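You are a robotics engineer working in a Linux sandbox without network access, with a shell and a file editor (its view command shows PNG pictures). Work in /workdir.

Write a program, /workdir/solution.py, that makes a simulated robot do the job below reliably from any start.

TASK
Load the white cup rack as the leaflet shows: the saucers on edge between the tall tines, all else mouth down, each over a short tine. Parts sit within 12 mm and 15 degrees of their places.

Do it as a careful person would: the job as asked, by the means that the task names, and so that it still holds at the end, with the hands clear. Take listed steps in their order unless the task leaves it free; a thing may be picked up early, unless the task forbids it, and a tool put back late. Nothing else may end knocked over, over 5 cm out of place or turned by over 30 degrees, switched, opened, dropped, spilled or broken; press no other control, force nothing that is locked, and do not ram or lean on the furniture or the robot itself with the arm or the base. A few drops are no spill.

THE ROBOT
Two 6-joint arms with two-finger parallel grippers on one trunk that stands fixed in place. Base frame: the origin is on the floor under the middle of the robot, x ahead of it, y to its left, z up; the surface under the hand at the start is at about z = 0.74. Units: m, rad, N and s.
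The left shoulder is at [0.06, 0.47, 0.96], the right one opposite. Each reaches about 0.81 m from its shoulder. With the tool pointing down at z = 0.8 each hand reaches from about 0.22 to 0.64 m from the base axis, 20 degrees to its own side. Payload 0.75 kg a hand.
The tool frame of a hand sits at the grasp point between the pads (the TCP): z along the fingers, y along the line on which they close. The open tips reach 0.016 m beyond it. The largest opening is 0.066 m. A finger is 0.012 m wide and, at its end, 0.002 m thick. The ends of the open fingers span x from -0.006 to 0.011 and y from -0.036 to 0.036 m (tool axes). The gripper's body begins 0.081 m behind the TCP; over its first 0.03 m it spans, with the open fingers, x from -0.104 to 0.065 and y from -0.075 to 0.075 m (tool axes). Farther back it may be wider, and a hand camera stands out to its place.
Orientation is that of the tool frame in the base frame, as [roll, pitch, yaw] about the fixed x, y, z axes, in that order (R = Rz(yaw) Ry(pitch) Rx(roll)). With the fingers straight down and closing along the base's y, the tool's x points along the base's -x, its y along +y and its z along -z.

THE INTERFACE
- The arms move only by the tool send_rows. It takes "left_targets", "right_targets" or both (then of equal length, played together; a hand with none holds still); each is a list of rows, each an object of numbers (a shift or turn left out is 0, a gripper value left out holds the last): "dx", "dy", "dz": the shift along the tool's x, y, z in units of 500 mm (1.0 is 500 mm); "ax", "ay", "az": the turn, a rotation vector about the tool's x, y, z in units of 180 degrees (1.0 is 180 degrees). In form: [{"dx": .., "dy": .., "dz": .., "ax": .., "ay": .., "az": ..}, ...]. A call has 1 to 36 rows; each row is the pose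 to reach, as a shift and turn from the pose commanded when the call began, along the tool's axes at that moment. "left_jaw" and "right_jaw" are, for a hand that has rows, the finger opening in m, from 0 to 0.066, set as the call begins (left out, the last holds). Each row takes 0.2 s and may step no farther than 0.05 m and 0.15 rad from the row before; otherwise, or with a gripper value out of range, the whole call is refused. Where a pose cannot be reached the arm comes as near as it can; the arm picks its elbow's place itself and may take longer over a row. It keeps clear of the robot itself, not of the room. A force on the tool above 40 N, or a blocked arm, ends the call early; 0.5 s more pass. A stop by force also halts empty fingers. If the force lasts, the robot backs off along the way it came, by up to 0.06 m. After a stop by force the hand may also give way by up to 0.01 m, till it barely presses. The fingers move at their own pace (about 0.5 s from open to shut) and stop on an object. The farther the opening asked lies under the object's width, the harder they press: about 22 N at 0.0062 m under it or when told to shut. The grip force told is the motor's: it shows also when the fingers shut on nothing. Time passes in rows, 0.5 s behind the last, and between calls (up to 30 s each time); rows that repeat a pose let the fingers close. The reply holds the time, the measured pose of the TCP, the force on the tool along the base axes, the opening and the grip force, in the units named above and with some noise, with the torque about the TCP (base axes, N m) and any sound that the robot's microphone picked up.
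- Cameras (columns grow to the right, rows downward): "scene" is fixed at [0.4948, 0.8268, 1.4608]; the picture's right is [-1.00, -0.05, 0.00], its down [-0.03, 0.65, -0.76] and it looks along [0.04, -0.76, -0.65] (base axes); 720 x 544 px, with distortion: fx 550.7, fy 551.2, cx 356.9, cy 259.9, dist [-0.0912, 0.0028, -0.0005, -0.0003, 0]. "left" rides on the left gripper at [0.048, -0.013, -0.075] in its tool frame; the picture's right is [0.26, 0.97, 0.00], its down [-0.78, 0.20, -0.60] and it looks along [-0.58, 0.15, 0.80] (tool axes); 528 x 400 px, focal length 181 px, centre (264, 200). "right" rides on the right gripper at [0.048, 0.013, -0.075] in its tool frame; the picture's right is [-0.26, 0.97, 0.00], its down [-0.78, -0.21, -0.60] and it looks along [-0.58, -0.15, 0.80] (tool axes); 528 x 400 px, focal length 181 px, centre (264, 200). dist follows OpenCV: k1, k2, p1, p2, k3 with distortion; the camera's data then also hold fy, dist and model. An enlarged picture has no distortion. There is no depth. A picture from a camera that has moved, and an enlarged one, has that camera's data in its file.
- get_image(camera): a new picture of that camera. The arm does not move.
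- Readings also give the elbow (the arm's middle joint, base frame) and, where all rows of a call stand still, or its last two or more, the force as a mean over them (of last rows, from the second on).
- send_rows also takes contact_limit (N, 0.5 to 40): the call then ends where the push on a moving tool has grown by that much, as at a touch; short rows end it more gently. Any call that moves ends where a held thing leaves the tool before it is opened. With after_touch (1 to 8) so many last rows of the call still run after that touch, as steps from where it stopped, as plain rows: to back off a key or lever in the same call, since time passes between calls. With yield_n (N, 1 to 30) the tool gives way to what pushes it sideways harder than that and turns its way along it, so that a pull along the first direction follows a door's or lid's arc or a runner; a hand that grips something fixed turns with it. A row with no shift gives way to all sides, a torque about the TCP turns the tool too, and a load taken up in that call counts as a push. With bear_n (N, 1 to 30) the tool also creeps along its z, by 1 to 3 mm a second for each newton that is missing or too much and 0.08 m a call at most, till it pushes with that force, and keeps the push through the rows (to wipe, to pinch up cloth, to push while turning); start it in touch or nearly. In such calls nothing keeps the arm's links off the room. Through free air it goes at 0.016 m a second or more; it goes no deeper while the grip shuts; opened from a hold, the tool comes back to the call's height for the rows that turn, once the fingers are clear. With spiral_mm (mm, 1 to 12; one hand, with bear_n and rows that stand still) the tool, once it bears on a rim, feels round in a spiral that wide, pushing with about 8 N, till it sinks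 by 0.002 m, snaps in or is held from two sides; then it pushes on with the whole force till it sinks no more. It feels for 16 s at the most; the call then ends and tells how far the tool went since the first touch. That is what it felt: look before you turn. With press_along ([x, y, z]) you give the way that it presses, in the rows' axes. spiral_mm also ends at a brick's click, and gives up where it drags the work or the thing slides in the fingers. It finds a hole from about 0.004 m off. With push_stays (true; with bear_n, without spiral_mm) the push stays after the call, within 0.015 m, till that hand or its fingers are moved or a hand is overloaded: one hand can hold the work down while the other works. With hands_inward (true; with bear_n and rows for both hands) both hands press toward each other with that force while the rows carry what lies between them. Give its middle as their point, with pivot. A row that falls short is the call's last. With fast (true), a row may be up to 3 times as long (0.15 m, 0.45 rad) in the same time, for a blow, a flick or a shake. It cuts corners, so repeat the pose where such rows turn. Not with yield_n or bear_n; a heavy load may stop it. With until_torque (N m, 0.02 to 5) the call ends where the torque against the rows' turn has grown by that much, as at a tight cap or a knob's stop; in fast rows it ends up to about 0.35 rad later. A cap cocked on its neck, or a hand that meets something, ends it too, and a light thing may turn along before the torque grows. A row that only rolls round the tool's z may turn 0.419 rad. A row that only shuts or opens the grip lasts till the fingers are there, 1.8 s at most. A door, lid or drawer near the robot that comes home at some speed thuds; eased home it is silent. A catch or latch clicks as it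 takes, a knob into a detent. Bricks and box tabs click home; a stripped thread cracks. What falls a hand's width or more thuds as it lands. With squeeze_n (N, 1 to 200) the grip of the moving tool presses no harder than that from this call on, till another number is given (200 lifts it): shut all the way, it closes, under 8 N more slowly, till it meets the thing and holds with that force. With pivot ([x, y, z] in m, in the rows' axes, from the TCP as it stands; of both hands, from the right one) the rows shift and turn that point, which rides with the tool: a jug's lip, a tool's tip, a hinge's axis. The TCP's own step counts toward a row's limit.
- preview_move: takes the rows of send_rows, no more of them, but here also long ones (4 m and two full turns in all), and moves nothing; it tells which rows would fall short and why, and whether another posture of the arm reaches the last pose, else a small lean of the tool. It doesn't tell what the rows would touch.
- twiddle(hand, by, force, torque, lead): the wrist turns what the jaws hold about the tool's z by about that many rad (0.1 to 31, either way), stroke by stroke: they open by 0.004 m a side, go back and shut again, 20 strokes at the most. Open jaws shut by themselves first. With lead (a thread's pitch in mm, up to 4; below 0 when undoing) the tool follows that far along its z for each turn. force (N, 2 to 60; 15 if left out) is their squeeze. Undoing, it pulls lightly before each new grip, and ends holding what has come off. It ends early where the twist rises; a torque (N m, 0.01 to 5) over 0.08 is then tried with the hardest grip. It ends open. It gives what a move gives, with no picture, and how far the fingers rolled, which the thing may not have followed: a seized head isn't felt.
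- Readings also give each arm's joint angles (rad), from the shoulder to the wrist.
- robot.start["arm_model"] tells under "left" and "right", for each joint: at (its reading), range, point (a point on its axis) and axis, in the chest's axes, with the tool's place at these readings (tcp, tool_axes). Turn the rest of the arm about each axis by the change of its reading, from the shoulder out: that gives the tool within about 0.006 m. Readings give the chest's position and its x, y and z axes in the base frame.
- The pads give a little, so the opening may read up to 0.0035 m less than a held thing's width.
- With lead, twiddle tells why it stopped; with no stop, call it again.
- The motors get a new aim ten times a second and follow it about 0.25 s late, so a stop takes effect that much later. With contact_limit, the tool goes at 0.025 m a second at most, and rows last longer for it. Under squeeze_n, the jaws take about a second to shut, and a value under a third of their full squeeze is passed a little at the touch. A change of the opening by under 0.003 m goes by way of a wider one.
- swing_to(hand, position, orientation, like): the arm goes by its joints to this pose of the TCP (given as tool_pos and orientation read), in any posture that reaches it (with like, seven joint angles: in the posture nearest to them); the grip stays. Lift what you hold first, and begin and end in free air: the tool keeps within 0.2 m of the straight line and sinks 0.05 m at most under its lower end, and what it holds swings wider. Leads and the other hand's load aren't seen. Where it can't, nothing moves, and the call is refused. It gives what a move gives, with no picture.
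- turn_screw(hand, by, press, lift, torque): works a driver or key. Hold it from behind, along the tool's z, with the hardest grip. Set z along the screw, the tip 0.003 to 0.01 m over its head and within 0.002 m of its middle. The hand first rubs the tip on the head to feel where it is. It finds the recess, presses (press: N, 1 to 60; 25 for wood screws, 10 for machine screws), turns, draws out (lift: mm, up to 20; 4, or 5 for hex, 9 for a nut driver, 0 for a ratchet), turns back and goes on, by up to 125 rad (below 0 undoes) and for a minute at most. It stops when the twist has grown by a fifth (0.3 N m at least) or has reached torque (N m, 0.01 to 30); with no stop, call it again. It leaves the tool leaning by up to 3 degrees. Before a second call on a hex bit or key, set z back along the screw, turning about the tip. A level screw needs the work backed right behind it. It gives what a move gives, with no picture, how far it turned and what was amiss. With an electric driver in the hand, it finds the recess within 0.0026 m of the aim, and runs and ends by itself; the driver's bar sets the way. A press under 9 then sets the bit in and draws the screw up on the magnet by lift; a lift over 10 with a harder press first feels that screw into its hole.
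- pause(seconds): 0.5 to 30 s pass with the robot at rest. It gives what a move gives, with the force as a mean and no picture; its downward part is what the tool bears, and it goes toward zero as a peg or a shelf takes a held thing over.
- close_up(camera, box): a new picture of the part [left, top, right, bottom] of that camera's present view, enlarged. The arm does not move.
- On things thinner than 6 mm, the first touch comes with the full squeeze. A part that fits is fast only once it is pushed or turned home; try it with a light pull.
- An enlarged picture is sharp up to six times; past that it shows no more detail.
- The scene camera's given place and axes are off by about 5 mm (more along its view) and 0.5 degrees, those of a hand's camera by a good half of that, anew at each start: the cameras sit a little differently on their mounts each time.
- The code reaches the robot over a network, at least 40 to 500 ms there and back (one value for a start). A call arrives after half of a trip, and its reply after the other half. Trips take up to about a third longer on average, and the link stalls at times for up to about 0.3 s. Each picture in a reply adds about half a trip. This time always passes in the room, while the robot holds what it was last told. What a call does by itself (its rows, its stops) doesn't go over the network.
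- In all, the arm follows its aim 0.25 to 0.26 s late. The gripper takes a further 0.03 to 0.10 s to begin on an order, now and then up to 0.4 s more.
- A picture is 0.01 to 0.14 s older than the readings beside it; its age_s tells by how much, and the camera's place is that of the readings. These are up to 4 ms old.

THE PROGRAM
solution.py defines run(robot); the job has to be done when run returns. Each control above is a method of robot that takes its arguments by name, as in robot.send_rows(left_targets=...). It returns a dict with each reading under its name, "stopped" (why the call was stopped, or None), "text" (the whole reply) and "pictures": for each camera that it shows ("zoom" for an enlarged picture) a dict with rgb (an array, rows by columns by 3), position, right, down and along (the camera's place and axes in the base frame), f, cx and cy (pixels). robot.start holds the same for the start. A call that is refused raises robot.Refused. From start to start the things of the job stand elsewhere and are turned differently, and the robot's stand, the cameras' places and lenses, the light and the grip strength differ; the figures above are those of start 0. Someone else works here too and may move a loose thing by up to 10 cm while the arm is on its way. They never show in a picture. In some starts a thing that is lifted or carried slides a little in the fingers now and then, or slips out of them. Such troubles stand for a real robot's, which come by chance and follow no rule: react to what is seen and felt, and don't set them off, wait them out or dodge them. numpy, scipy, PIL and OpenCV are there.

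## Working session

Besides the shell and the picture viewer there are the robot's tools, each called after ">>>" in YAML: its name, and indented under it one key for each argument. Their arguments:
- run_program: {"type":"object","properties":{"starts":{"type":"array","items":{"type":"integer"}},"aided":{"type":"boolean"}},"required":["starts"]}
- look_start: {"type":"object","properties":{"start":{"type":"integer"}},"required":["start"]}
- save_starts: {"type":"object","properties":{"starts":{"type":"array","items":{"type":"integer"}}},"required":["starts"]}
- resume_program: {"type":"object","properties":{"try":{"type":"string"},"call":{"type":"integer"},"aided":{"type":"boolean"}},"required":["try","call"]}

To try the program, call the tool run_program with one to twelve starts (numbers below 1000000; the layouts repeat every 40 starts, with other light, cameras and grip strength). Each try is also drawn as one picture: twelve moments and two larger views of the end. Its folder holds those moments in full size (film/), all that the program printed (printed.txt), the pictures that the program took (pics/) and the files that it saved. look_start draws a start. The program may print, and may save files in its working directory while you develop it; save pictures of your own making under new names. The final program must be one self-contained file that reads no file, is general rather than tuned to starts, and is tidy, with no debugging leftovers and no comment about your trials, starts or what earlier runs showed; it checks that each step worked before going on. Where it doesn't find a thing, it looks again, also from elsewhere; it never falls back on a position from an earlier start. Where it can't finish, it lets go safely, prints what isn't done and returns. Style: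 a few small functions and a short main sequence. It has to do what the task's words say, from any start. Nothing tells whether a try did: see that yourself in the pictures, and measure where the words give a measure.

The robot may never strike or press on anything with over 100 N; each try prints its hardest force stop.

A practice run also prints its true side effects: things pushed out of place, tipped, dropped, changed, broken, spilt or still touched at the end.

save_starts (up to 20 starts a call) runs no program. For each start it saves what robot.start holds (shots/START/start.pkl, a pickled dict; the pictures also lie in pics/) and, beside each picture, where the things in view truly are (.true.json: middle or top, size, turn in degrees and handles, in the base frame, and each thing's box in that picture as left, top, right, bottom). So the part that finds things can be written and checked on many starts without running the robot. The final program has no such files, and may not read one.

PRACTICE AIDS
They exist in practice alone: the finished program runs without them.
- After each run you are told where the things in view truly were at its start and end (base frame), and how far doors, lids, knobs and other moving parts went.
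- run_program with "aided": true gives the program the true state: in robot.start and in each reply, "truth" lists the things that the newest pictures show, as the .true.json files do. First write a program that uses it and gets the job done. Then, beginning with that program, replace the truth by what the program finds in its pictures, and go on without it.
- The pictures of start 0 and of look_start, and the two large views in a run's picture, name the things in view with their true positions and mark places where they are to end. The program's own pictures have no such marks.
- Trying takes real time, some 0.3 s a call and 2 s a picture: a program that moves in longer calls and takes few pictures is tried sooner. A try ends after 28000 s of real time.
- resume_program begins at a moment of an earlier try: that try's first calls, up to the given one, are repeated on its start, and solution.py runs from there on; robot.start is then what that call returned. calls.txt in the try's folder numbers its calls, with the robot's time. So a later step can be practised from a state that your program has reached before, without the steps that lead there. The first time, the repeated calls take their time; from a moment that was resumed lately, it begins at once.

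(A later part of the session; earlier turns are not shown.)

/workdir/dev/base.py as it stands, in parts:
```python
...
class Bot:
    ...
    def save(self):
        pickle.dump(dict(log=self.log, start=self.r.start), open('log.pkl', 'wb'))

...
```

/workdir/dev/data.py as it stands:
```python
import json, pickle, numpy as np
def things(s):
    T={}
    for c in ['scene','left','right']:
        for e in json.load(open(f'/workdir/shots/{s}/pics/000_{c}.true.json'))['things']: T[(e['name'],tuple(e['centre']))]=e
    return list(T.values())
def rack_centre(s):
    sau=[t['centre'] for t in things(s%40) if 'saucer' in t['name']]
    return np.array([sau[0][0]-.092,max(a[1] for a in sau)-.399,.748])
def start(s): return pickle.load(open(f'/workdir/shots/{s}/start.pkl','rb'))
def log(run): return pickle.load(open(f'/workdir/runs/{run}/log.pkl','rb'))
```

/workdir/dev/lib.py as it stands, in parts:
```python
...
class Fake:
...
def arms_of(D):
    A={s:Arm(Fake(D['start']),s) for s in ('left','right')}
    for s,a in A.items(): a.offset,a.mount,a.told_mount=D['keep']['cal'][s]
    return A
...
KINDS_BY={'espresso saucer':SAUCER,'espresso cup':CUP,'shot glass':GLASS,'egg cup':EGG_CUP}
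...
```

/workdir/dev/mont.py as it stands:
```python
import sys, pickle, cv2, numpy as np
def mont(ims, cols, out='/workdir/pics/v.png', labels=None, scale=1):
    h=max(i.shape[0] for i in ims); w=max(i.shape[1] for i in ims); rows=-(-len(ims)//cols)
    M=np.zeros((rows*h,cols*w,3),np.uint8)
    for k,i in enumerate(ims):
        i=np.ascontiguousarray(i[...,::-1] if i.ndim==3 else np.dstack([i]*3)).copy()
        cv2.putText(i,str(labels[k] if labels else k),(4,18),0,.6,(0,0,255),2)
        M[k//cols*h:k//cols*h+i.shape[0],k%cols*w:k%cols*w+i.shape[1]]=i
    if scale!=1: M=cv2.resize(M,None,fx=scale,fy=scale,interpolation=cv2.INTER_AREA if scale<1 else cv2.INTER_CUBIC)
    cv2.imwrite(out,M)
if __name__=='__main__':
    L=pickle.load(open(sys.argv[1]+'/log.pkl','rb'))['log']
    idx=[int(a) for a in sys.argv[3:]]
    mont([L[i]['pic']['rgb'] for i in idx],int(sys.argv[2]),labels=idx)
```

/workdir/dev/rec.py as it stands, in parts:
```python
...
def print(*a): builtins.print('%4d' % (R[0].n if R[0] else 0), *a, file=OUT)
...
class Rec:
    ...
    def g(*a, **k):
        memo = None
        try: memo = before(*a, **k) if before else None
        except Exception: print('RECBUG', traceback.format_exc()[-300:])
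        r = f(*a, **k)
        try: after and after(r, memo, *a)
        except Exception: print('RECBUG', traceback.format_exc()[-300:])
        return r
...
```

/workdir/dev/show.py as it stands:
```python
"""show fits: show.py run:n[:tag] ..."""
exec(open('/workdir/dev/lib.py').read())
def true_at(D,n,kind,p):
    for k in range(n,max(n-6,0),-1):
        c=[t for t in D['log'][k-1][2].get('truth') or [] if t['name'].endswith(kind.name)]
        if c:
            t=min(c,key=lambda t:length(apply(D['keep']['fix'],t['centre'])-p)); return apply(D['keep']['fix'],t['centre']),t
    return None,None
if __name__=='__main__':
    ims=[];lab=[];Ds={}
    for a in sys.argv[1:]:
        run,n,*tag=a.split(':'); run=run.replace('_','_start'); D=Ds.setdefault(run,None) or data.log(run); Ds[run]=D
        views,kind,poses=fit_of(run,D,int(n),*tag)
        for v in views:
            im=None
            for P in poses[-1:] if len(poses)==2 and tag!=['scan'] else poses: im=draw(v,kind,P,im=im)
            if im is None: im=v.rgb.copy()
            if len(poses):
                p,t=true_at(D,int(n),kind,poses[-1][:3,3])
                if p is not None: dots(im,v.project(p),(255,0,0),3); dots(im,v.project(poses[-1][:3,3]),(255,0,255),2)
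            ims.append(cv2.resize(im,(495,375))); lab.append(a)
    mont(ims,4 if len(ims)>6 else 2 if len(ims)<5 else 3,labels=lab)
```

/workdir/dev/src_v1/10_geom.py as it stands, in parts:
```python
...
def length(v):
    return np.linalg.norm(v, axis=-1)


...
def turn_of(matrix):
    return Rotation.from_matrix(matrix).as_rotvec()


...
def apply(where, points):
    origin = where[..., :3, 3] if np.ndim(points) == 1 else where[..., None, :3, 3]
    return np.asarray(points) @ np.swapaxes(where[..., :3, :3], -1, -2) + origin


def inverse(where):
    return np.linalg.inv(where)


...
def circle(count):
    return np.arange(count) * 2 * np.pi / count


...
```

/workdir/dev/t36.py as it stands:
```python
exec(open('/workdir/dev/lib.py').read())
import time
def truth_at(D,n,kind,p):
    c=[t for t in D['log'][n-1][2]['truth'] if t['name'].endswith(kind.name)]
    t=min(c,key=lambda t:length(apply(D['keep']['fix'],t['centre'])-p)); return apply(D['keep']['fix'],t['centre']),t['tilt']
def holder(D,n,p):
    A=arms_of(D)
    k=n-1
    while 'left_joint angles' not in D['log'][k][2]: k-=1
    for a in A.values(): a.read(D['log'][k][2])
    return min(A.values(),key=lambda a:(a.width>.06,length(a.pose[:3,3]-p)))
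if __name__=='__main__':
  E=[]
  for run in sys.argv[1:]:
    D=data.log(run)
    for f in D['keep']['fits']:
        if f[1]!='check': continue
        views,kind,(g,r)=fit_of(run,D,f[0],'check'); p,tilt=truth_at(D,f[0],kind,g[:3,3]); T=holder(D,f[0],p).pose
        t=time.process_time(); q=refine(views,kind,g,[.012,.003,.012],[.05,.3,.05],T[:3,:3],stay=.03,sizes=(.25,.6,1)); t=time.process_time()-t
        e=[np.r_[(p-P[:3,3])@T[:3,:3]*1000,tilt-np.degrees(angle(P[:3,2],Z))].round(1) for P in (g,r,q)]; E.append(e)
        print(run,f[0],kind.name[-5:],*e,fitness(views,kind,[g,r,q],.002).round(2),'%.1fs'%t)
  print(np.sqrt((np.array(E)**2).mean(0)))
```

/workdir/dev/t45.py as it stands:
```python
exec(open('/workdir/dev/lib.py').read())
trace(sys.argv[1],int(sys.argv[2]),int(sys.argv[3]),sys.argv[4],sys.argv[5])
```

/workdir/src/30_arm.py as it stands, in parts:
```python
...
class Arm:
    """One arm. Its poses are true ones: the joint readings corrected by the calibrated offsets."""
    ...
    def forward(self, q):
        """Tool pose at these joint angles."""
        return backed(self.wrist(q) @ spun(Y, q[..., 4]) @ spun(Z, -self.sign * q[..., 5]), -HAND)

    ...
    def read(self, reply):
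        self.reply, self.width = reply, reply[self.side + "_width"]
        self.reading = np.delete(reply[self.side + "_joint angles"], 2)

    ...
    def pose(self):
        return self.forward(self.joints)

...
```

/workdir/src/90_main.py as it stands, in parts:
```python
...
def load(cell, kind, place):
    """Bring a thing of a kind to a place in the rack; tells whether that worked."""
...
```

View /workdir/pics/v.png

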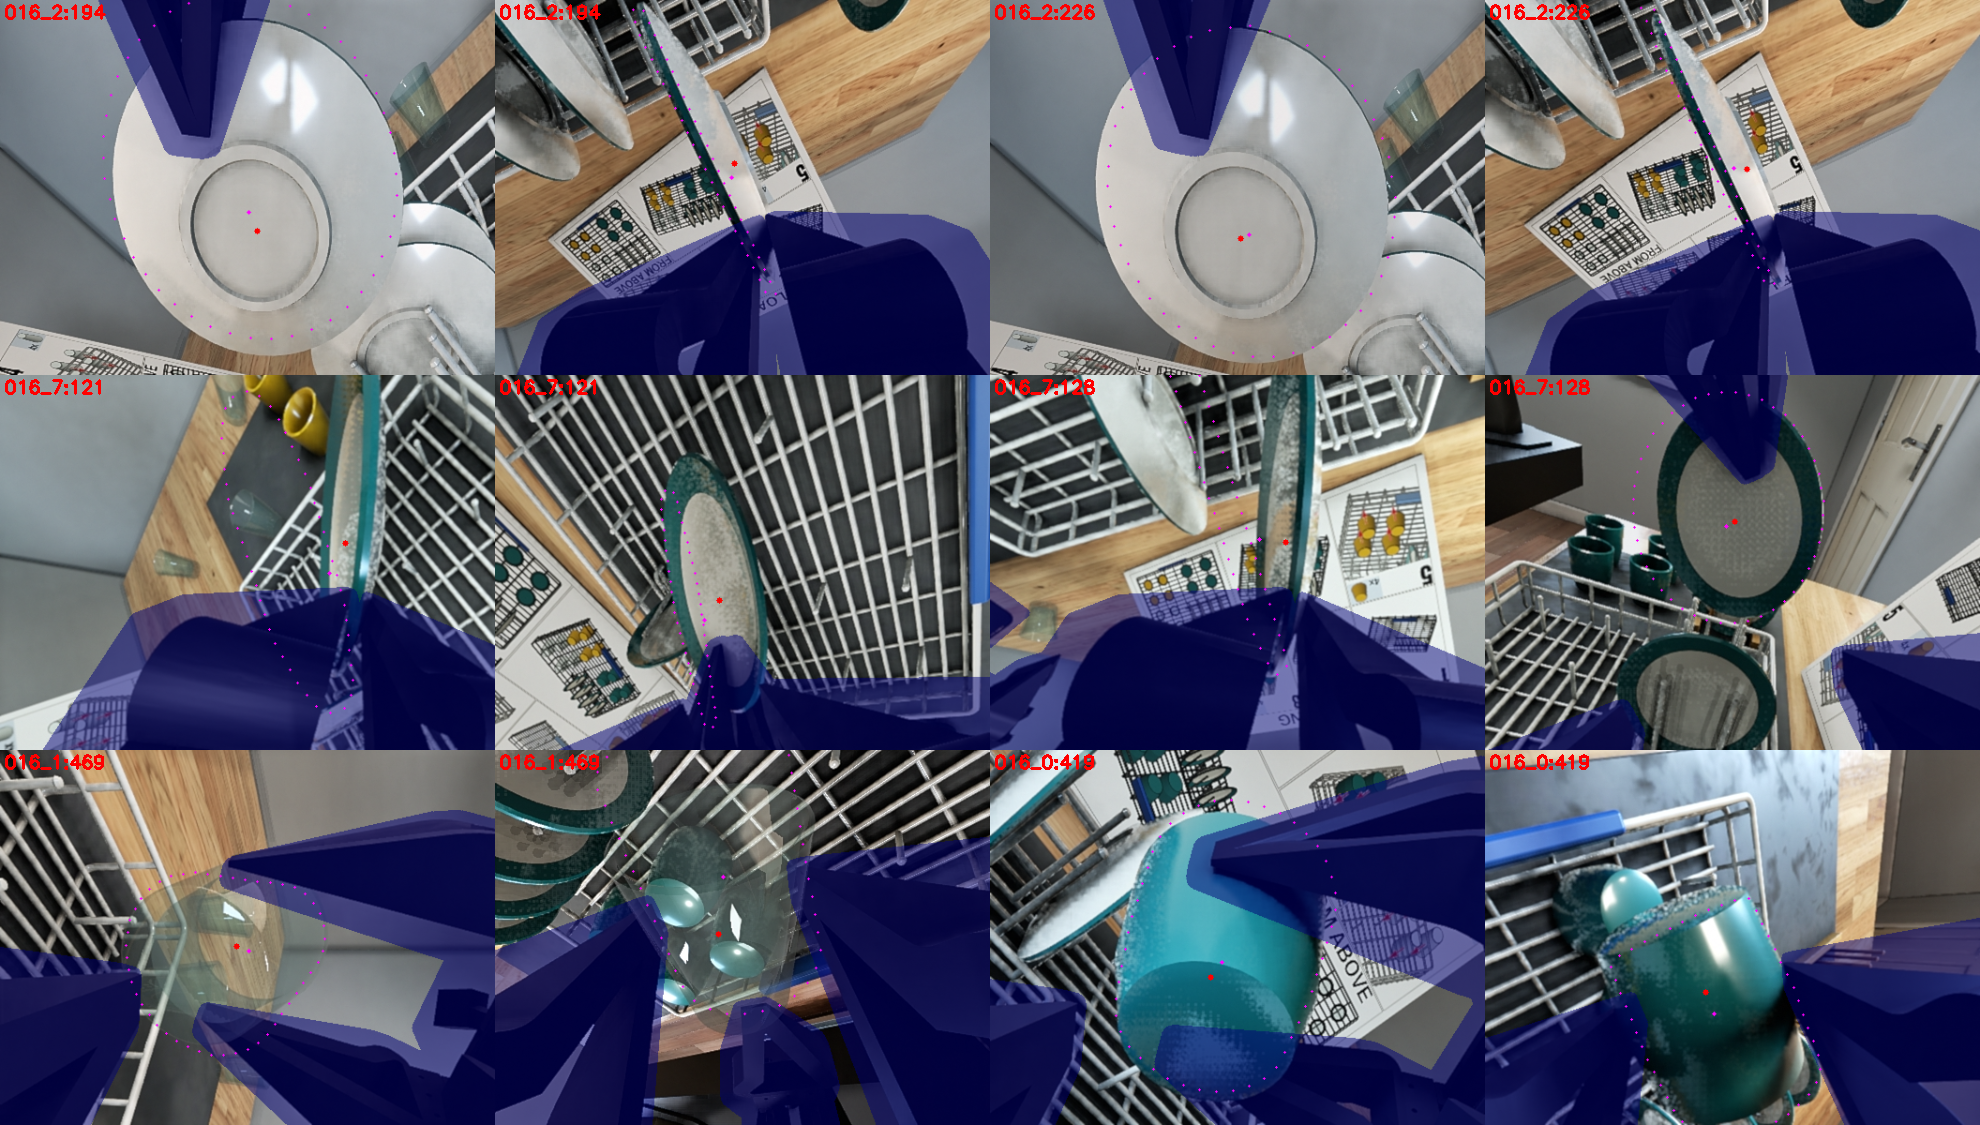

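```bash
cd /workdir; export OMP_NUM_THREADS=1 OPENBLAS_NUM_THREADS=1; cat > dev/slides.py <<'E'
"""true motion of held things in the tool frame between calls"""
exec(open('/workdir/dev/lib.py').read())
for r in sorted(sum((glob.glob('/workdir/runs/%s_start*'%a) for a in sys.argv[1:]),[])):
    run=r.split('/')[-1]; D=data.log(run); A=arms_of(D); fix=D['keep']['fix']; last={}; shut={'left':0,'right':0}; held=0; T=0
    for n,(nm,k,o) in enumerate(D['log'],1):
        if nm!='send_rows': continue
        for s,a in A.items():
            a.read(o)
            if s+'_jaw' in k:
                if k[s+'_jaw']==0 and not shut[s]: shut[s]=n; held+=1
                if k[s+'_jaw']>0: shut[s]=0
            c=[(length(apply(fix,t['centre'])-a.pose[:3,3]),t) for t in o.get('truth') or [] if t['name'] in KINDS_BY]
            if not shut[s] or not c: last[s]=last.get(s) if shut[s] else None; continue
            d,t=min(c,key=lambda e:e[0])
            if a.width<.001:
                if last.get(s): print(run,n,s,'EMPTY, closed at',shut[s]); last[s]=None
                continue
            if d>.075: continue
            p=apply(inverse(a.pose),apply(fix,t['centre'])); g=-a.pose[2,:3]
            if last.get(s) and length((p-last[s][0])[::2])>.005:
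                print(run,n,s,t['name'][-6:],'closed',shut[s],'from',(1000*last[s][0]).round(),'by',(1000*(p-last[s][0])).round(1),'w %.1f->%.1f'%(1000*last[s][1],1000*a.width),'g',last[s][2].round(1),g.round(1),'both' if all(shut.values()) else '')
            last[s]=(p,a.width,g)
    print(run,'grips',held)
E
python3 dev/slides.py 016 013
```

```text
013_start1 grips 4
013_start11 grips 16
016_start0 grips 34
016_start1 311 right so cup closed 307 from [ 5. -0.  8.] by [ 3.8 -1.4 -4.3] w 52.6->52.6 g [ 1.  -0.1  0. ] [-0.3  0.   1. ] 
016_start1 470 right  glass closed 463 from [-3. -4. 10.] by [6.1 1.4 4.9] w 41.1->39.6 g [0.2 0.3 0.9] [0.2 0.3 0.9] 
016_start1 474 right  glass closed 463 from [ 4. -3. 15.] by [ 5.   1.  -0.5] w 39.6->39.1 g [0.2 0.3 0.9] [0.2 0.3 0.9] 
016_start1 478 right EMPTY, closed at 463
016_start1 509 right  glass closed 506 from [ 4.  2. 17.] by [-1.8  0.2  4.9] w 41.8->41.8 g [ 0. -0.  1.] [ 0.  -0.9  0.3] 
016_start1 grips 34
016_start14 197 right saucer closed 188 from [18. -9. 43.] by [ 2.9 -4.8 -5. ] w 4.4->5.3 g [ 0.6 -0.2  0.8] [ 0.6 -0.2  0.8] 
016_start14 210 right saucer closed 188 from [19. -7. 43.] by [ -9.2   2.7 -13.9] w 4.2->4.2 g [ 0.6 -0.2  0.8] [ 0.6 -0.1  0.8] 
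016_start14 211 right saucer closed 188 from [10. -4. 29.] by [11.5 -6.9 11.9] w 4.2->4.2 g [ 0.6 -0.1  0.8] [ 0.6 -0.2  0.8] 
016_start14 226 right saucer closed 188 from [ 18. -12.  39.] by [-4.8 -1.9 -3.4] w 5.4->6.5 g [ 0.8 -0.2  0.6] [ 0.8 -0.2  0.6] 
016_start14 grips 6
016_start2 122 left saucer closed 121 from [  3. -10.  46.] by [ 4.8 -1.7 12.8] w 3.9->3.7 g [ 0.2 -0.2  1. ] [ 0.2 -0.2  1. ] 
016_start2 grips 6
016_start24 grips 22
016_start33 594 right  glass closed 577 from [14.  3. 18.] by [-16.   -5.8  -6.8] w 36.8->36.8 g [0.5 0.  0.8] [0.5 0.1 0.9] 
016_start33 595 right  glass closed 577 from [-2. -3. 11.] by [8.6 3.1 7.9] w 36.8->36.8 g [0.5 0.1 0.9] [0.5 0.  0.9] 
016_start33 grips 28
016_start5 379 left so cup closed 375 from [ 5.  2. 17.] by [-5.4 -1.3 -4.6] w 50.7->51.0 g [-0.7 -0.7  0. ] [0. 0. 1.] 
016_start5 433 left so cup closed 429 from [ 3.  1. 17.] by [-5.2 -1.4 -3.6] w 51.7->51.7 g [-0.7 -0.7  0.1] [0.3 0.  1. ] 
016_start5 631 left  glass closed 627 from [12. -0. 15.] by [-7.   1.3  1.7] w 37.6->36.9 g [-0.7 -0.3  0.6] [ 0.7 -0.   0.7] 
016_start5 705 right  glass closed 686 from [ 8. -4. 27.] by [ 5.4  1.1 -3.3] w 43.3->42.7 g [-0.2 -0.2  1. ] [-0.2 -0.2  1. ] 
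016_start5 707 right  glass closed 686 from [12. -2. 24.] by [ 5.3  0.7 -4.6] w 42.7->43.1 g [-0.2 -0.2  1. ] [-0.2 -0.2  1. ] 
016_start5 708 right  glass closed 686 from [17. -2. 20.] by [  1.4   1.5 -25. ] w 43.1->42.6 g [-0.2 -0.2  1. ] [-0.2 -0.2  1. ] 
016_start5 709 right  glass closed 686 from [19. -0. -5.] by [-5.6  0.2 -7.7] w 42.6->42.3 g [-0.2 -0.2  1. ] [-0.2 -0.2  1. ] 
016_start5 grips 28
016_start7 grips 4
```

```bash
cd /workdir; export OMP_NUM_THREADS=1 OPENBLAS_NUM_THREADS=1; sed -n '/ 104 ==== load/,/ 121 the/p' runs/016_start7/out.txt | cut -c1-200;  python3 dev/t45.py 016_start7 109 120 left saucer; sed -n '/ 110 ==== load/,/ 127 /p' runs/016_start2/out.txt | cut -c1-200; python3 dev/t45.py 016_start2 118 124 left saucer; python3 dev/show.py 016_7:108:scan 016_7:112 2>&1 | tail -1
```

```text
 104 ==== load saucer [74.3 57.5 69. ] t 283
 108 scan aucer [ 90. 305.  60.] 0.65 t88; aucer [ 91. 397.  52.] 0.70 t89; aucer [ 74. 435.  51.] 0.50 t97;
 112   refined [-0.4  1.4  0.   0.   0.  -0.8] fit 0.62 true-est [-0.5  0.7  8.1] tilt true 89 est 89 yaw -90
 114   before closing left true-est [-1.7 -0.2 -8.3](tool) tilt true 92 est 89 yaw 97
 115   closed left w 7.7 r42 z1.9 slant 36 lean -13 tool tilt 18 true-est [-2.2  4.1 -7.9](tool) tilt true 92 est 89 yaw 138
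 116  handover
 121   check left w 5.7 moved [-13.9   1.  -13.7   1.1  27.8  -2.2] r23 z-8.7 slant 32 lean -1 fit 0.37 true-est [12.3  4.1  6.4](tool) tilt true 47 est 67 yaw -95
 121 the saucer has slid in the fingers
109 send 303.0 tcp [ 99.2 378.8 166.9] w22.3 [12.0, -4.8, -3.9] thing [ 90. 399.  60.] in tool [ 29.2 -12.7 104.4] tilt 89 yaw -90 {'left_jaw': 0.022}
110 send 304.6 tcp [ 99.7 378.3 142.1] w22.3 [-1.2, 1.2, 4.9] thing [ 90. 399.  60.] in tool [27.9 -5.7 80.4] tilt 89 yaw -90 
111 send 305.7 tcp [ 99.8 378.6 133.8] w22.3 [1.9, -1.9, 6.8] thing [ 90. 399.  60.] in tool [27.2 -4.1 72.1] tilt 89 yaw -90 
112 clos 0.0 tcp [ 99.8 378.6 133.8] w22.3  thing [ 90. 399.  60.] in tool [27.2 -4.1 72.1] tilt 89 yaw -90 
113 send 307.8 tcp [106.7 384.7 106.9] w22.3 [-1.1, 0.0, 5.1] thing [ 90. 397.  60.] in tool [26.3 -7.3 43.4] tilt 91 yaw 99 
114 send 308.9 tcp [103.9 386.3  97.9] w22.3 [2.7, -1.8, 4.2] thing [ 90. 396.  60.] in tool [21.9 -6.1 34.7] tilt 92 yaw 97 
115 send 311.0 tcp [105.5 391.9  97.6] w7.7 [-3.2, 3.6, 3.5] thing [ 91. 397.  60.] in tool [ 20.5 -10.7  33.4] tilt 92 yaw 138 {'left_jaw': 0.0}
116 send 313.3 tcp [105.6 393.8 195.5] w5.7 [1.2, -0.7, -9.5] thing [ 90. 400. 157.] in tool [22.2 -9.9 34.3] tilt 95 yaw 103 
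117 send 318.9 tcp [106.3 393.6 198.4] w5.7 [5.1, -1.4, -5.6] thing [ 91. 400. 160.] in tool [22.1 -9.5 34.2] tilt 95 yaw 99 {'right_jaw': 0.066}
118 send 325.2 tcp [-19.6  -1.5 162.1] w5.7 [-11.5, 12.7, 1.3] thing [-33. -39. 153.] in tool [ 21.4 -10.4  33.2] tilt 47 yaw -95 
119 send 329.2 tcp [-19.1  -2.  162.6] w5.7 [-7.8, 9.2, 1.2] thing [-33. -39. 153.] in tool [21.4 -9.4 33.3] tilt 47 yaw -95 {'right_jaw': 0.022}
120 clos 0.0 tcp [-19.1  -2.  162.6] w5.7  thing [-33. -39. 152.] in tool [21.1 -8.8 34. ] tilt 47 yaw -95 
 110 ==== load saucer [74.3 57.5 69. ] t 283
 114 scan aucer [ 89. 306.  61.] 0.64 t89; aucer [ 90. 400.  60.] 0.69 t91;
 118   refined [ 0.1  0.5  0.   0.  -0.   0. ] fit 0.68 true-est [ 0.4 -1.5  0.4] tilt true 89 est 91 yaw -90
 120   before closing left true-est [-0.5 -1.4 -0.7](tool) tilt true 89 est 91 yaw -90
 121   closed left w 3.9 r40 z1.6 slant 1 lean -11 tool tilt 16 true-est [-0.5 -3.9 -0.9](tool) tilt true 89 est 91 yaw -82
 122  handover
 127   check left w 3.7 moved [ 0.8 -1.9  2.4  3.6  8.2 -1.4] r42 z2.8 slant 3 lean -15 fit 0.62 true-est [ 1.  -2.5  9.2](tool) tilt true 96 est 97 yaw -51
118 clos 0.0 tcp [-183.9  176.8  284.1] w65.9  thing [ 90. 261.  60.] in tool [-284.4   86.7  209.5] tilt 89 yaw -90 
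119 send 303.3 tcp [ 86.  396.3 120.4] w21.8 [5.8, -3.7, 6.0] thing [ 90. 399.  60.] in tool [  7.3 -10.5  59.2] tilt 89 yaw -90 
120 send 304.4 tcp [ 84.1 396.5 107.9] w21.8 [6.1, -4.0, 4.9] thing [ 90. 399.  60.] in tool [ 2.9 -8.  47.6] tilt 89 yaw -90 
121 send 306.6 tcp [ 84.  397.8 107.1] w3.9 [1.3, -0.5, 5.2] thing [ 90. 398.  60.] in tool [  2.7 -10.2  46.3] tilt 89 yaw -82 {'left_jaw': 0.0}
122 send 309.2 tcp [ 84.1 398.3 210.7] w3.7 [-7.1, 4.3, -10.0] thing [ 88. 399. 150.] in tool [  7.5 -12.   59.2] tilt 85 yaw -117 
123 send 314.3 tcp [ 84.5 398.1 213.4] w3.7 [-0.7, 0.2, -7.1] thing [ 89. 399. 152.] in tool [  7.3 -11.8  60. ] tilt 84 yaw -112 {'right_jaw': 0.066}
124 send 319.1 tcp [-82.7  -1.5 156.4] w3.7 [-13.4, 28.3, -1.6] thing [-56. -24. 108.] in tool [  5.7 -10.2  58.5] tilt 96 yaw -51 
```

```bash
cd /workdir; export OMP_NUM_THREADS=1 OPENBLAS_NUM_THREADS=1; p(){ awk -v a=$2 -v b=$3 '$1>=a && $1<=b' runs/016_start$1/out.txt | cut -c1-190; }; p 0 640 675; python3 dev/t45.py 016_start0 645 654 right glass; echo; p 1 645 660; python3 dev/t45.py 016_start1 650 658 left glass; echo; p 24 575 600; python3 dev/t45.py 016_start24 580 588 right glass; echo; p 33 575 600;  python3 dev/t45.py 016_start33 580 587 right glass; p 33 76 81; python3 dev/t45.py 016_start33 76 81 left saucer
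```

```text
 641   before closing right true-est [-1.6 -0.2 -0.2](tool) tilt true 96 est 94 yaw 88
 642   closed right w 37.6 phi 163 h -15 off 2.0 tool tilt 75 true-est [-2.2 -1.4  0. ](tool) tilt true 96 est 94 yaw 88
 645  put
 649   check right w 37.6 moved [-2.4 -2.  -0.6 -1.9  1.2 -4.9] phi 161 h -13 off 2.1 fit 0.59 true-est [0.  1.7 0.2](tool) tilt true 177 est 179 yaw -44
 653     approach missed [-0.6 -0.4 -2.5] [ 0.3  1.5  7.5 -0.1 -0.1  0. ] force [-4.4, -3.4, -0.6]
 653 something is in the right hand's way
 656  put
 660   check right w 37.6 moved [-3.9  0.1 -4.6 -1.2 -1.6  0.1] phi 163 h -8 off 3.3 fit 0.59 true-est [0.4 1.5 0.5](tool) tilt true 177 est 177 yaw -49
 663     approach missed [ 0.8  1.9 10.1] [-2.8 -0.7 -7.8  0.1  0.   0.1] force [-7.4, -5.0, -0.9]
 663 something is in the right hand's way
 666  put
 670   check right w 37.6 moved [ 3.7  0.   2.3 -1.5 -1.6  1. ] phi 164 h -11 off 2.6 fit 0.53 true-est [-1.1  0.6  1. ](tool) tilt true 179 est 177 yaw -19
645 send 1327.8 tcp [-94.6 -11.4 147.5] w37.6 [-1.2, -2.8, 3.1] thing [-73.  -8. 147.] in tool [ 6.2 -1.7 20.9] tilt 96 yaw 88 {'left_jaw': 0.066}
646 send 1333.6 tcp [  34.4 -141.4  163. ] w37.6 [5.7, 4.9, 5.7] thing [  36. -140.  144.] in tool [ 4.1 -0.2 18.6] tilt 177 yaw -44 
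647 send 1338.4 tcp [  34.  -141.7  161. ] w37.6 [0.9, 0.7, 3.5] thing [  35. -141.  141.] in tool [ 5.3 -0.3 19.3] tilt 177 yaw -44 {'left_jaw': 0.066}
648 clos 0.0 tcp [  34.  -141.7  161. ] w37.6  thing [  35. -141.  141.] in tool [ 5.3 -0.3 19.3] tilt 177 yaw -44 
649 clos 0.0 tcp [  34.  -141.7  161. ] w37.6  thing [  35. -141.  141.] in tool [ 5.3 -0.3 19.3] tilt 177 yaw -44 
650 send 1340.3 tcp [  30.6 -141.2  132.3] w37.6 [16.2, 11.9, 2.6] thing [  32. -140.  112.] in tool [ 4.7 -0.  19.8] tilt 177 yaw -49 
651 send 1341.3 tcp [  30.3 -139.5  137.9] w37.6 [-17.6, -13.5, -4.9] thing [  32. -139.  118.] in tool [ 4.8 -0.6 19.4] tilt 178 yaw -49 
652 send 1342.3 tcp [  29.3 -140.4  129. ] w37.6 [19.0, 13.8, 1.0] thing [  31. -140.  108.] in tool [ 5.2 -0.7 20.4] tilt 178 yaw -49 
653 send 1343.4 tcp [  31.5 -139.3  142.2] w37.6 [-4.4, -3.4, -0.6] thing [  34. -139.  123.] in tool [ 4.2 -1.2 18.9] tilt 177 yaw -49 
654 send 1344.8 tcp [  32.3 -139.1  142.5] w37.6 [-0.7, -1.7, -0.2] thing [  34. -139.  123.] in tool [ 5.  -0.8 18.9] tilt 177 yaw -49 {'left_jaw': 0.066}

 646   before closing left true-est [-0.6 -0.1 -2.9](tool) tilt true 98 est 97 yaw -135
 647   closed left w 37.8 phi 150 h -12 off 1.1 tool tilt 79 true-est [-1.5 -0.2 -2.7](tool) tilt true 98 est 97 yaw -135
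 650  put
 655   check left w 37.8 moved [-2.7 -1.6  0.6 -0.3 -0.5 -0.4] phi 150 h -14 off 3.5 fit 0.50 true-est [ 0.5 -0.7 -1.2](tool) tilt true 178 est 179 yaw -10
 657     approach missed [-3.2  0.  10.5] [-0.9  3.5 -9.3 -0.   0.1 -0.5] force [0.7, -3.8, 5.7]
 657 something is in the left hand's way
 660  put
650 send 1317.3 tcp [-26.7  26.7 168.9] w37.8 [-2.1, 2.6, 3.4] thing [-18.  13. 167.] in tool [-5.7 -0.5 15.3] tilt 98 yaw -135 {'right_jaw': 0.066}
651 send 1325.5 tcp [-34.8 -70.4 181.2] w37.8 [-14.3, 22.9, -4.3] thing [-39. -76. 167.] in tool [-5.3 -1.  14.9] tilt 142 yaw 0 
652 send 1328.7 tcp [ 26.4 -64.1 154.7] w37.8 [2.1, -4.4, 5.5] thing [ 30. -64. 139.] in tool [-5.1 -1.3 15.3] tilt 178 yaw -10 
653 send 1333.7 tcp [ 26.3 -63.7 152.5] w37.7 [0.5, -0.7, 3.7] thing [ 30. -63. 136.] in tool [-5.4 -1.9 15.9] tilt 178 yaw -10 {'right_jaw': 0.066}
654 clos 0.0 tcp [ 26.3 -63.7 152.5] w37.7  thing [ 30. -63. 136.] in tool [-5.4 -1.9 15.9] tilt 178 yaw -10 
655 clos 0.0 tcp [ 26.3 -63.7 152.5] w37.7  thing [ 30. -63. 136.] in tool [-5.4 -1.9 15.9] tilt 178 yaw -10 
656 send 1335.8 tcp [ 26.3 -65.8 143.5] w37.7 [-13.0, 21.8, -1.2] thing [ 31. -65. 127.] in tool [-4.7 -2.1 16.4] tilt 178 yaw -10 
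657 send 1336.8 tcp [ 28.6 -62.3 123.7] w37.7 [0.7, -3.8, 5.7] thing [ 32. -62. 107.] in tool [-5.6 -1.1 16. ] tilt 177 yaw -10 
658 send 1338.2 tcp [ 28.5 -62.1 123.3] w37.7 [1.6, -2.3, 5.1] thing [ 32. -61. 106.] in tool [-6.  -1.9 16.5] tilt 177 yaw -10 {'left_jaw': 0.0}

 577  put
 581   check right w 36.2 moved [-1.3 -0.3 -1.9  0.6 -0.7 -1.4] phi 149 h -11 off 1.1 fit 0.65 true-est [ 0.3 -0.9  0.7](tool) tilt true 178 est 178 yaw 177
 587     approach missed [-0.4 -2.1 -3.9] [-1.8 -0.2 -8.1 -0.2  0.3  0.3] force [-3.3, -1.3, -0.5]
 587 something is in the right hand's way
 591  put
 595   check right w 36.5 moved [ 1.3  1.5  0.3  3.2 -2.5  2. ] phi 151 h -12 off 3.2 fit 0.58 true-est [ 1.  -0.4  0.1](tool) tilt true 177 est 177 yaw 176
 598     approach missed [ -9.2  -3.7 -19. ] [ -5.3  -1.6 -18.   -1.1   1.9   0.1] force [2.9, 1.6, 3.6]
 598 something is in the right hand's way
580 clos 0.0 tcp [-259.4 -159.8  291. ] w65.9  thing [ 101. -140.  133.] in tool [-362.8   22.1  152.1] tilt 178 yaw 177 
581 clos 0.0 tcp [-259.4 -159.8  291. ] w65.9  thing [ 101. -140.  133.] in tool [-362.8   22.1  152.1] tilt 178 yaw 177 
582 send 1191.0 tcp [  97.7 -141.3  128.3] w36.2 [9.8, 3.9, 1.1] thing [  98. -140.  108.] in tool [ 9.5 -0.  17.9] tilt 177 yaw 176 
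583 send 1192.1 tcp [  99.7 -143.9  133.4] w36.2 [12.9, 6.5, -1.8] thing [ 100. -143.  114.] in tool [ 9.4 -0.1 17. ] tilt 177 yaw 176 
584 send 1193.7 tcp [  98.1 -144.8   83.5] w36.2 [9.7, 4.0, 2.2] thing [  99. -143.   63.] in tool [ 9.   0.1 18.6] tilt 177 yaw 176 
585 send 1194.7 tcp [  98.7 -144.4   86.3] w36.2 [-18.6, -9.2, -1.1] thing [ 100. -142.   65.] in tool [ 8.8  0.3 19.6] tilt 178 yaw 176 
586 send 1195.6 tcp [  98.6 -142.    89.8] w36.2 [-24.8, -13.1, -0.9] thing [ 100. -140.   70.] in tool [ 8.3  0.1 18.1] tilt 178 yaw 176 
587 send 1196.6 tcp [  96.6 -143.    79.3] w36.2 [-3.3, -1.3, -0.5] thing [  98. -141.   59.] in tool [ 8.5 -0.  18.6] tilt 177 yaw 176 
588 send 1198.0 tcp [  96.6 -143.    79.3] w36.2 [-4.7, -2.4, -0.5] thing [  98. -141.   59.] in tool [ 8.5 -0.  18.6] tilt 177 yaw 176 {'left_jaw': 0.066}

 576   before closing right true-est [-2.3 -0.1  0.2](tool) tilt true 93 est 92 yaw 86
 577   closed right w 36.8 phi 149 h -14 off 1.5 tool tilt 59 true-est [-2.8  1.7  0.6](tool) tilt true 92 est 92 yaw 89
 580  put
 584   check right w 36.8 moved [-2.2 -2.3 -0.5  2.9 -1.6  1.8] phi 150 h -12 off 2.0 fit 0.59 true-est [-0.4  1.4  1. ](tool) tilt true 179 est 177 yaw -45
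 586     approach missed [ 1.5  0.  10.9] [  0.5  -2.3 -11.   -0.5   0.6  -0.2] force [-0.7, -1.5, -0.4]
 586 something is in the right hand's way
 589  put
 593   check right w 36.8 moved [ 4.4  2.4 -1.3 -3.5  0.9  1.3] phi 150 h -13 off 4.5 fit 0.55 true-est [-0.1  2.  -1.8](tool) tilt true 179 est 178 yaw -43
 597     approach missed [ 3.3  3.4 10.4] [-2.9 -1.1 -8.4 -0.4  0.8 -0. ] force [33.9, 20.8, -1.4]
 597 something is in the right hand's way
 600  put
580 send 1197.8 tcp [-55.   -9.4 150.5] w36.8 [-2.6, -4.3, 2.9] thing [-34. -10. 146.] in tool [ 8.   1.4 19.9] tilt 92 yaw 89 {'left_jaw': 0.066}
581 send 1205.0 tcp [ 100.6 -141.4  156.8] w36.8 [-7.6, -3.5, 2.0] thing [ 103. -139.  137.] in tool [ 7.7 -0.9 18.5] tilt 179 yaw -45 
582 send 1210.5 tcp [ 100.9 -142.   155.4] w36.8 [-5.4, -2.4, 1.6] thing [ 103. -139.  136.] in tool [ 7.1 -0.4 18.5] tilt 179 yaw -45 {'left_jaw': 0.066}
583 clos 0.0 tcp [ 100.9 -142.   155.4] w36.8  thing [ 103. -139.  136.] in tool [ 7.1 -0.4 18.5] tilt 179 yaw -45 
584 clos 0.0 tcp [ 100.9 -142.   155.4] w36.8  thing [ 103. -139.  136.] in tool [ 7.1 -0.4 18.5] tilt 179 yaw -45 
585 send 1212.5 tcp [  98.2 -142.5  144.2] w36.8 [-24.4, -12.6, -1.3] thing [  98. -141.  123.] in tool [ 9.6  0.3 19. ] tilt 179 yaw -42 
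586 send 1213.6 tcp [  97.3 -144.9  122.3] w36.8 [-0.7, -1.5, -0.4] thing [  97. -144.  103.] in tool [ 8.7 -0.  17.3] tilt 178 yaw -43 
587 send 1215.0 tcp [  97.4 -145.2  122.2] w36.8 [-2.3, -0.1, -0.3] thing [  97. -144.  102.] in tool [ 9.   0.3 18.1] tilt 178 yaw -43 {'left_jaw': 0.066}
  78   check left w 4.2 moved [-1.   0.4  3.7 -0.3  1.6 -0.8] r42 z2.6 slant 13 lean -11 fit 0.59 true-est [ 0.2 -1.8 -2.4](tool) tilt true 88 est 89 yaw -4
  80     approach missed [ 1.3 -1.7  2.2] [ 0.4 -0.4  7.9 -0.5  0.   0.4] force [3.2, -2.9, -5.9]
  80 something is in the left hand's way
76 send 213.8 tcp [ 51.6  13.6 215.8] w4.2 [-0.7, 0.6, 1.1] thing [ 77.  15. 175.] in tool [11.7 -8.1 45.9] tilt 88 yaw -4 {'right_jaw': 0.066}
77 clos 0.0 tcp [ 51.6  13.6 215.8] w4.2  thing [ 77.  15. 175.] in tool [11.7 -8.1 45.9] tilt 88 yaw -4 
78 clos 0.0 tcp [ 51.6  13.6 215.8] w4.2  thing [ 77.  15. 175.] in tool [11.7 -8.1 45.9] tilt 88 yaw -4 
79 send 215.9 tcp [ 47.5  12.5 203. ] w4.2 [24.8, -30.5, -0.2] thing [ 74.  14. 163.] in tool [11.1 -8.1 46. ] tilt 89 yaw -3 
80 send 217.0 tcp [ 46.5  13.8 208.7] w4.2 [3.2, -2.9, -5.9] thing [ 73.  16. 170.] in tool [10.4 -7.1 45.2] tilt 89 yaw -4 
81 send 218.4 tcp [ 46.5  14.  210.6] w4.2 [-2.7, 3.8, -6.6] thing [ 73.  16. 170.] in tool [11.9 -7.6 46.4] tilt 89 yaw -4 {'left_jaw': 0.0}
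```

```bash
cd /workdir; cat dev/e9.py; cat dev/t38.py | head -30; head -c 5000 runs/014_start1/out.txt; python3 - <<'E'
import pickle
D=pickle.load(open('/workdir/runs/016_start33/log.pkl','rb'))
print(D['log'][584][2]['text'])
E
```

```text
@recorded
def run(robot):
    arms = [Arm(robot, "left"), Arm(robot, "right")]
    for a in arms: a.swing(a.solve(resting(a)))
    out = KEEP['id'] = []
    for a in arms:
        for p, tilt in (((0.38, 0.35, 0.93), 0), ((0.55, 0.1, 0.95), 0.4), ((0.6, -0.02, 0.95), 0.9))[:3 if a.sign > 0 else 2]:
            p = np.array(p) * [1, a.sign, 1]; d = unit((p - a.shoulder) * [1, 1, 0])
            T = frame(p, d * np.sin(tilt) - Z * np.cos(tilt), np.cross(Z, d)) @ spun(Z, 0.3)
            T = frame(p, unit(T[:3, 2] + 0.2 * np.cross(Z, d)), T[:3, 1])
            print(a.solve(T), a.ease(T))
            a.swing(a.solve(T)); base = a.aim.copy()
            w = np.r_[np.arange(1, 7), np.arange(5, -13, -1), np.arange(-11, 1), 0, 0] 
            for k in w:
                before = a.forward(a.aim); a.aim = base + k * np.array([0.002, 0.006, 0.004, 0.004, 0.003, 0.003])
                a.send([before, a.forward(a.aim)]); out.append((a.side, tilt, k, a.aim.copy(), a.reading.copy(), a.reply['t'], a.reply[a.side + '_force']))
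        a.swing(a.solve(resting(a)))
exec(open('/workdir/dev/t36.py').read().split("if __name__")[0])
from scipy.optimize import minimize
def setp(kind,prof): kind.hull=np.vstack([ring(24)*r/1000+Z*h/1000 for r,h in prof])
for kind,mk,x in ((CUP,lambda x:[(x[0],-27),(x[1],-9),(x[2],9),(x[3],27)],[21,24.5,26.5,27.5]),(EGG_CUP,lambda x:[(x[0],-22),(x[1],0),(x[2],22)],[18.5,21,23.5]),(GLASS,lambda x:[(x[0],-30),(x[1],30)],[17,23])):
    S=[]
    for run in ('013_start1','013_start11'):
        D=data.log(run)
        for f in D['keep']['fits']:
            if f[1]!='scan' and KINDS[f[2]] is kind:
                views,_,(g,r)=fit_of(run,D,f[0],f[1]); p,tilt=truth_at(D,f[0],kind,g[:3,3]); S.append([views,pose(g[:3,:3],p),None])
    for it in range(2):
        setp(kind,mk(x))
        for s in S: s[2]=refine(s[0],kind,s[1],.003,.2,stay=.03)
        def cost(x): setp(kind,mk(x)); return -np.mean([fitness(s[0],kind,s[2],.001)[0] for s in S])
        r=minimize(cost,x,method='Nelder-Mead',options=dict(maxfev=80,initial_simplex=np.vstack([x,x+np.eye(len(x))*.7]))); x=r.x
        print(kind.name,len(S),x.round(1),-r.fun,np.sqrt(np.mean([(s[2][:3,3]-s[1][:3,3])**2 for s in S],0))*1000)
   2 [ 0.4729  0.0474  1.9756 -0.2151  1.1501 -0.1002] 0.7499188415651687
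  41 [ 0.7195  0.7035  0.933  -0.2493  1.1317 -0.1291] 0.5130304739765836
  80 [ 0.8048  0.9396  0.6879 -0.4127  0.6659  0.0696] 0.2678800888955221
 120 [0.2447 0.0474 1.9756 0.2151 1.1501 0.1002] 0.7499188415651687
 159 [0.5741 0.7035 0.933  0.2493 1.1317 0.1291] 0.513030473976583
 199 end t 183 cpu 2
t: 1212.5
left_tool_pos: [0.4486, -0.0812, 0.9246]
left_orientation: [1.803, -0.115, 1.194]
left_force: [-7.0, 15.7, 3.9]
left_wrist_torque: [-0.01, -0.06, 0.32]
left_width: 0.0661
left_grasp_force: 0.1
left_joint angles: [1.169, 0.845, 0.0, 1.229, -1.738, 0.806, 0.36]
left_elbow: [0.1632, 0.2258, 1.1142]
right_tool_pos: [0.6285, -0.0881, 0.8965]
right_orientation: [-3.106, 0.557, -2.009]
right_force: [-24.4, -12.6, -1.3]
right_wrist_torque: [0.06, -0.43, -0.13]
right_width: 0.0368
right_grasp_force: 31.8
right_joint angles: [0.51, 1.094, 0.0, 0.405, 0.307, 1.173, -0.665]
right_elbow: [0.3181, -0.3268, 1.0469]
right joints allow a turn about the tool's z of: [3.665, -2.269]
chest position: [-0.0001, 0.0, 0.9601]
chest axes: [[1.0, 0.0, 0.0], [0.0, 1.0, 0.0], [0.0, 0.0, 1.0]]
```

```bash
cd /workdir; export OMP_NUM_THREADS=1 OPENBLAS_NUM_THREADS=1; cat > dev/plot.py <<'E'
import numpy as np, cv2
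def plot(series,w=380,h=260,title='',lines=True):
    im=np.full((h,w,3),255,np.uint8); P=np.vstack([np.column_stack(s) for s in series]); lo,hi=P.min(0),P.max(0); hi=np.maximum(hi,lo+1e-9)
    f=lambda p:np.column_stack([35+(p[:,0]-lo[0])/(hi[0]-lo[0])*(w-45),h-18-(p[:,1]-lo[1])/(hi[1]-lo[1])*(h-40)]).round().astype(np.int32)
    for z in (np.array([[lo[0],0],[hi[0],0]]),np.array([[0,lo[1]],[0,hi[1]]])): cv2.polylines(im,[f(z)],False,(190,190,190),1)
    for s,c in zip(series,[(0,0,220),(220,0,0),(0,150,0),(150,0,150),(0,150,150),(90,90,90)]):
        p=f(np.column_stack(s))
        if lines: cv2.polylines(im,[p],False,c,1)
        for u in p: cv2.circle(im,tuple(u.tolist()),2 if len(P)<500 else 1,c,-1)
    for t,p in (('%.3g'%hi[1],(0,28)),('%.3g'%lo[1],(0,h-18)),('%.3g'%lo[0],(30,h-4)),('%.3g'%hi[0],(w-45,h-4)),(title,(90,14))): cv2.putText(im,t,p,0,.42,(0,0,0),1)
    return im
def sheet(ims,cols,out='/workdir/pics/v.png'):
    ims=ims+[np.full_like(ims[0],255)]*(-len(ims)%cols)
    cv2.imwrite(out,np.vstack([np.hstack(ims[i:i+cols]) for i in range(0,len(ims),cols)])[...,::-1])
E
cat > dev/t46.py <<'E'
exec(open('/workdir/dev/lib.py').read()); from plot import *
ims=[]
for run in ('014_start1','014_start11'):
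  I=data.log(run)['keep']['id']
  for g in ((1,2) if run.endswith('1') and '11' not in run else (2,4)):
    S=I[38*g:38*g+38]; aim=np.array([s[3] for s in S]); q=np.array([s[4] for s in S])
    for j in (0,1,2,4): ims.append(plot([(1000*(aim[:,j]-aim[-1,j]),1000*(q[:,j]-aim[-1,j]))],title='%s %s t%.1f j%d'%(run[-2:],S[0][0],S[0][1],j)))
sheet(ims,4)
E
python3 dev/t46.py
```

```text
(no output)
```

View /workdir/pics/v.png

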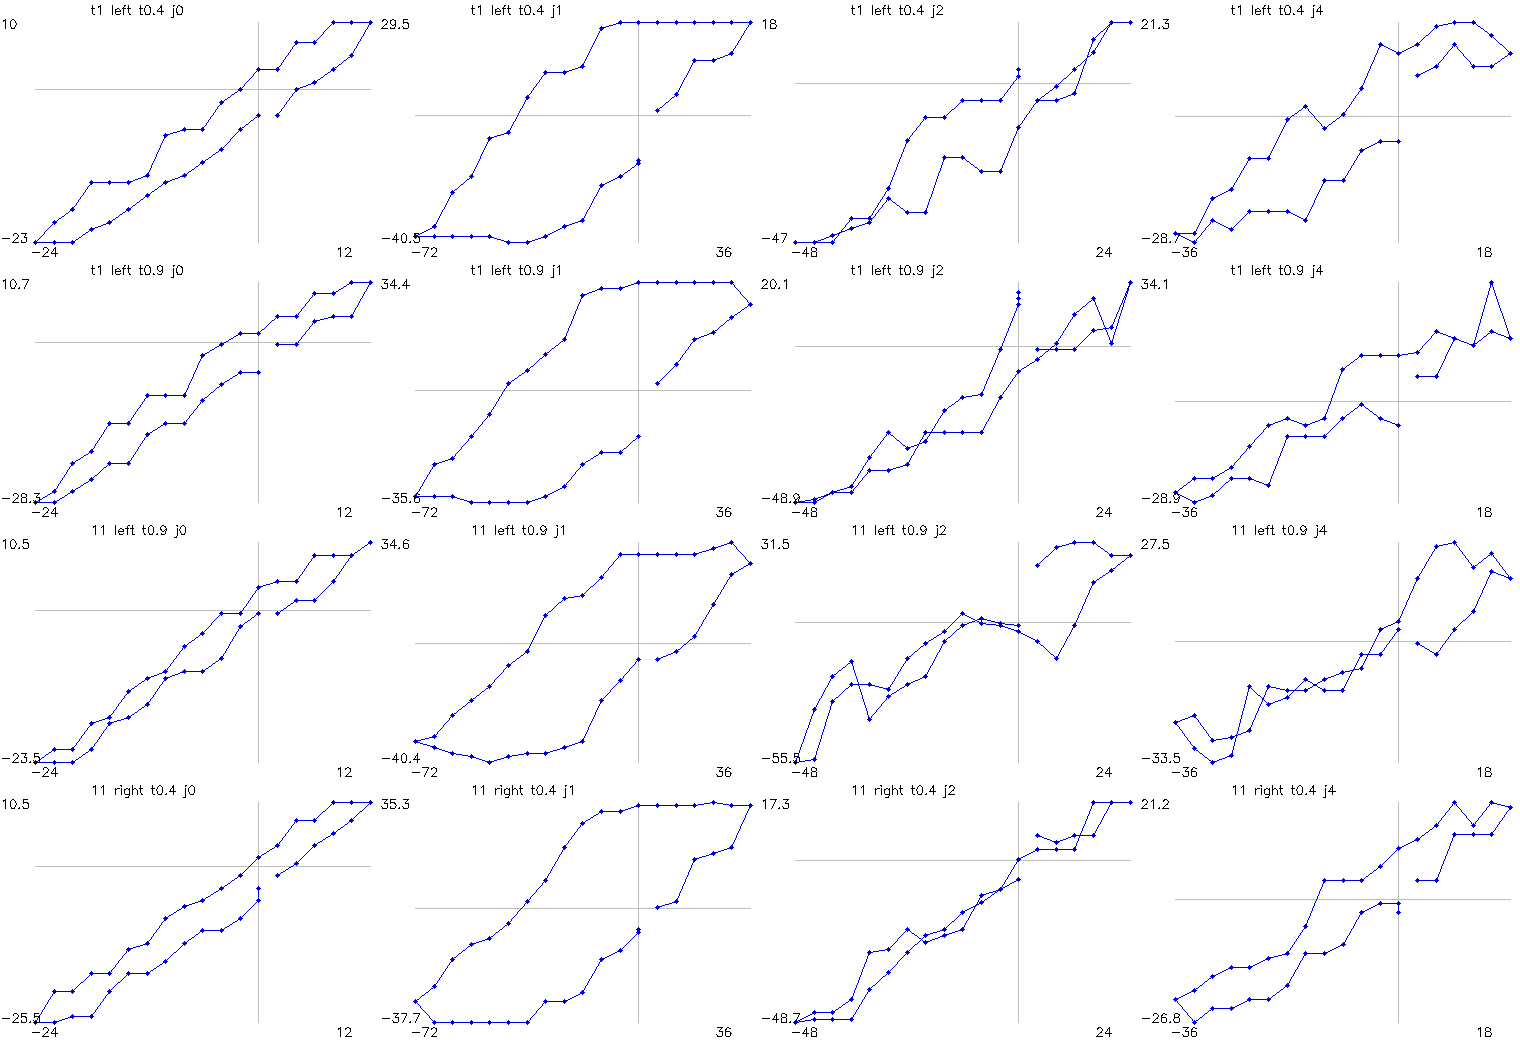

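```bash
cd /workdir; export OMP_NUM_THREADS=1 OPENBLAS_NUM_THREADS=1; cat > dev/t47.py <<'E'
exec(open('/workdir/dev/lib.py').read()); from plot import *
def jac(a,q):
    T=a.forward(q); return np.array([np.r_[(a.forward(q+1e-5*e)[:3,3]-T[:3,3]),turn_of(a.forward(q+1e-5*e)[:3,:3]@T[:3,:3].T)]/1e-5 for e in np.eye(6)])
ims=[]
run='014_start11'; D=data.log(run); I=D['keep']['id']; A={s:Arm(Fake(D['start']),s) for s in ('left','right')}
byt={o['t']:o for n,k,o in D['log']}
R=[]
for side,tilt,k,aim,q,t,F in I:
    o=byt[t]; tau=jac(A[side],q)@np.r_[o[side+'_force'],o[side+'_wrist_torque']]
    R.append(np.r_[aim-q,tau,aim,q])
R=np.array(R)
for j in range(6): ims.append(plot([(1000*R[38*g:38*g+38,j],R[38*g:38*g+38,6+j]) for g in range(5)],title='tau vs aim-q j%d'%j,lines=False))
kp=np.array([-np.polyfit(R[:,j],R[:,6+j],1)[0] for j in range(6)]); print(kp)
sheet(ims,3)
np.save('/tmp/R.npy',R)
E
python3 dev/t47.py
```

```text
[ 89.9625  87.9624 117.5255   6.5658  34.0742   2.545 ]
```

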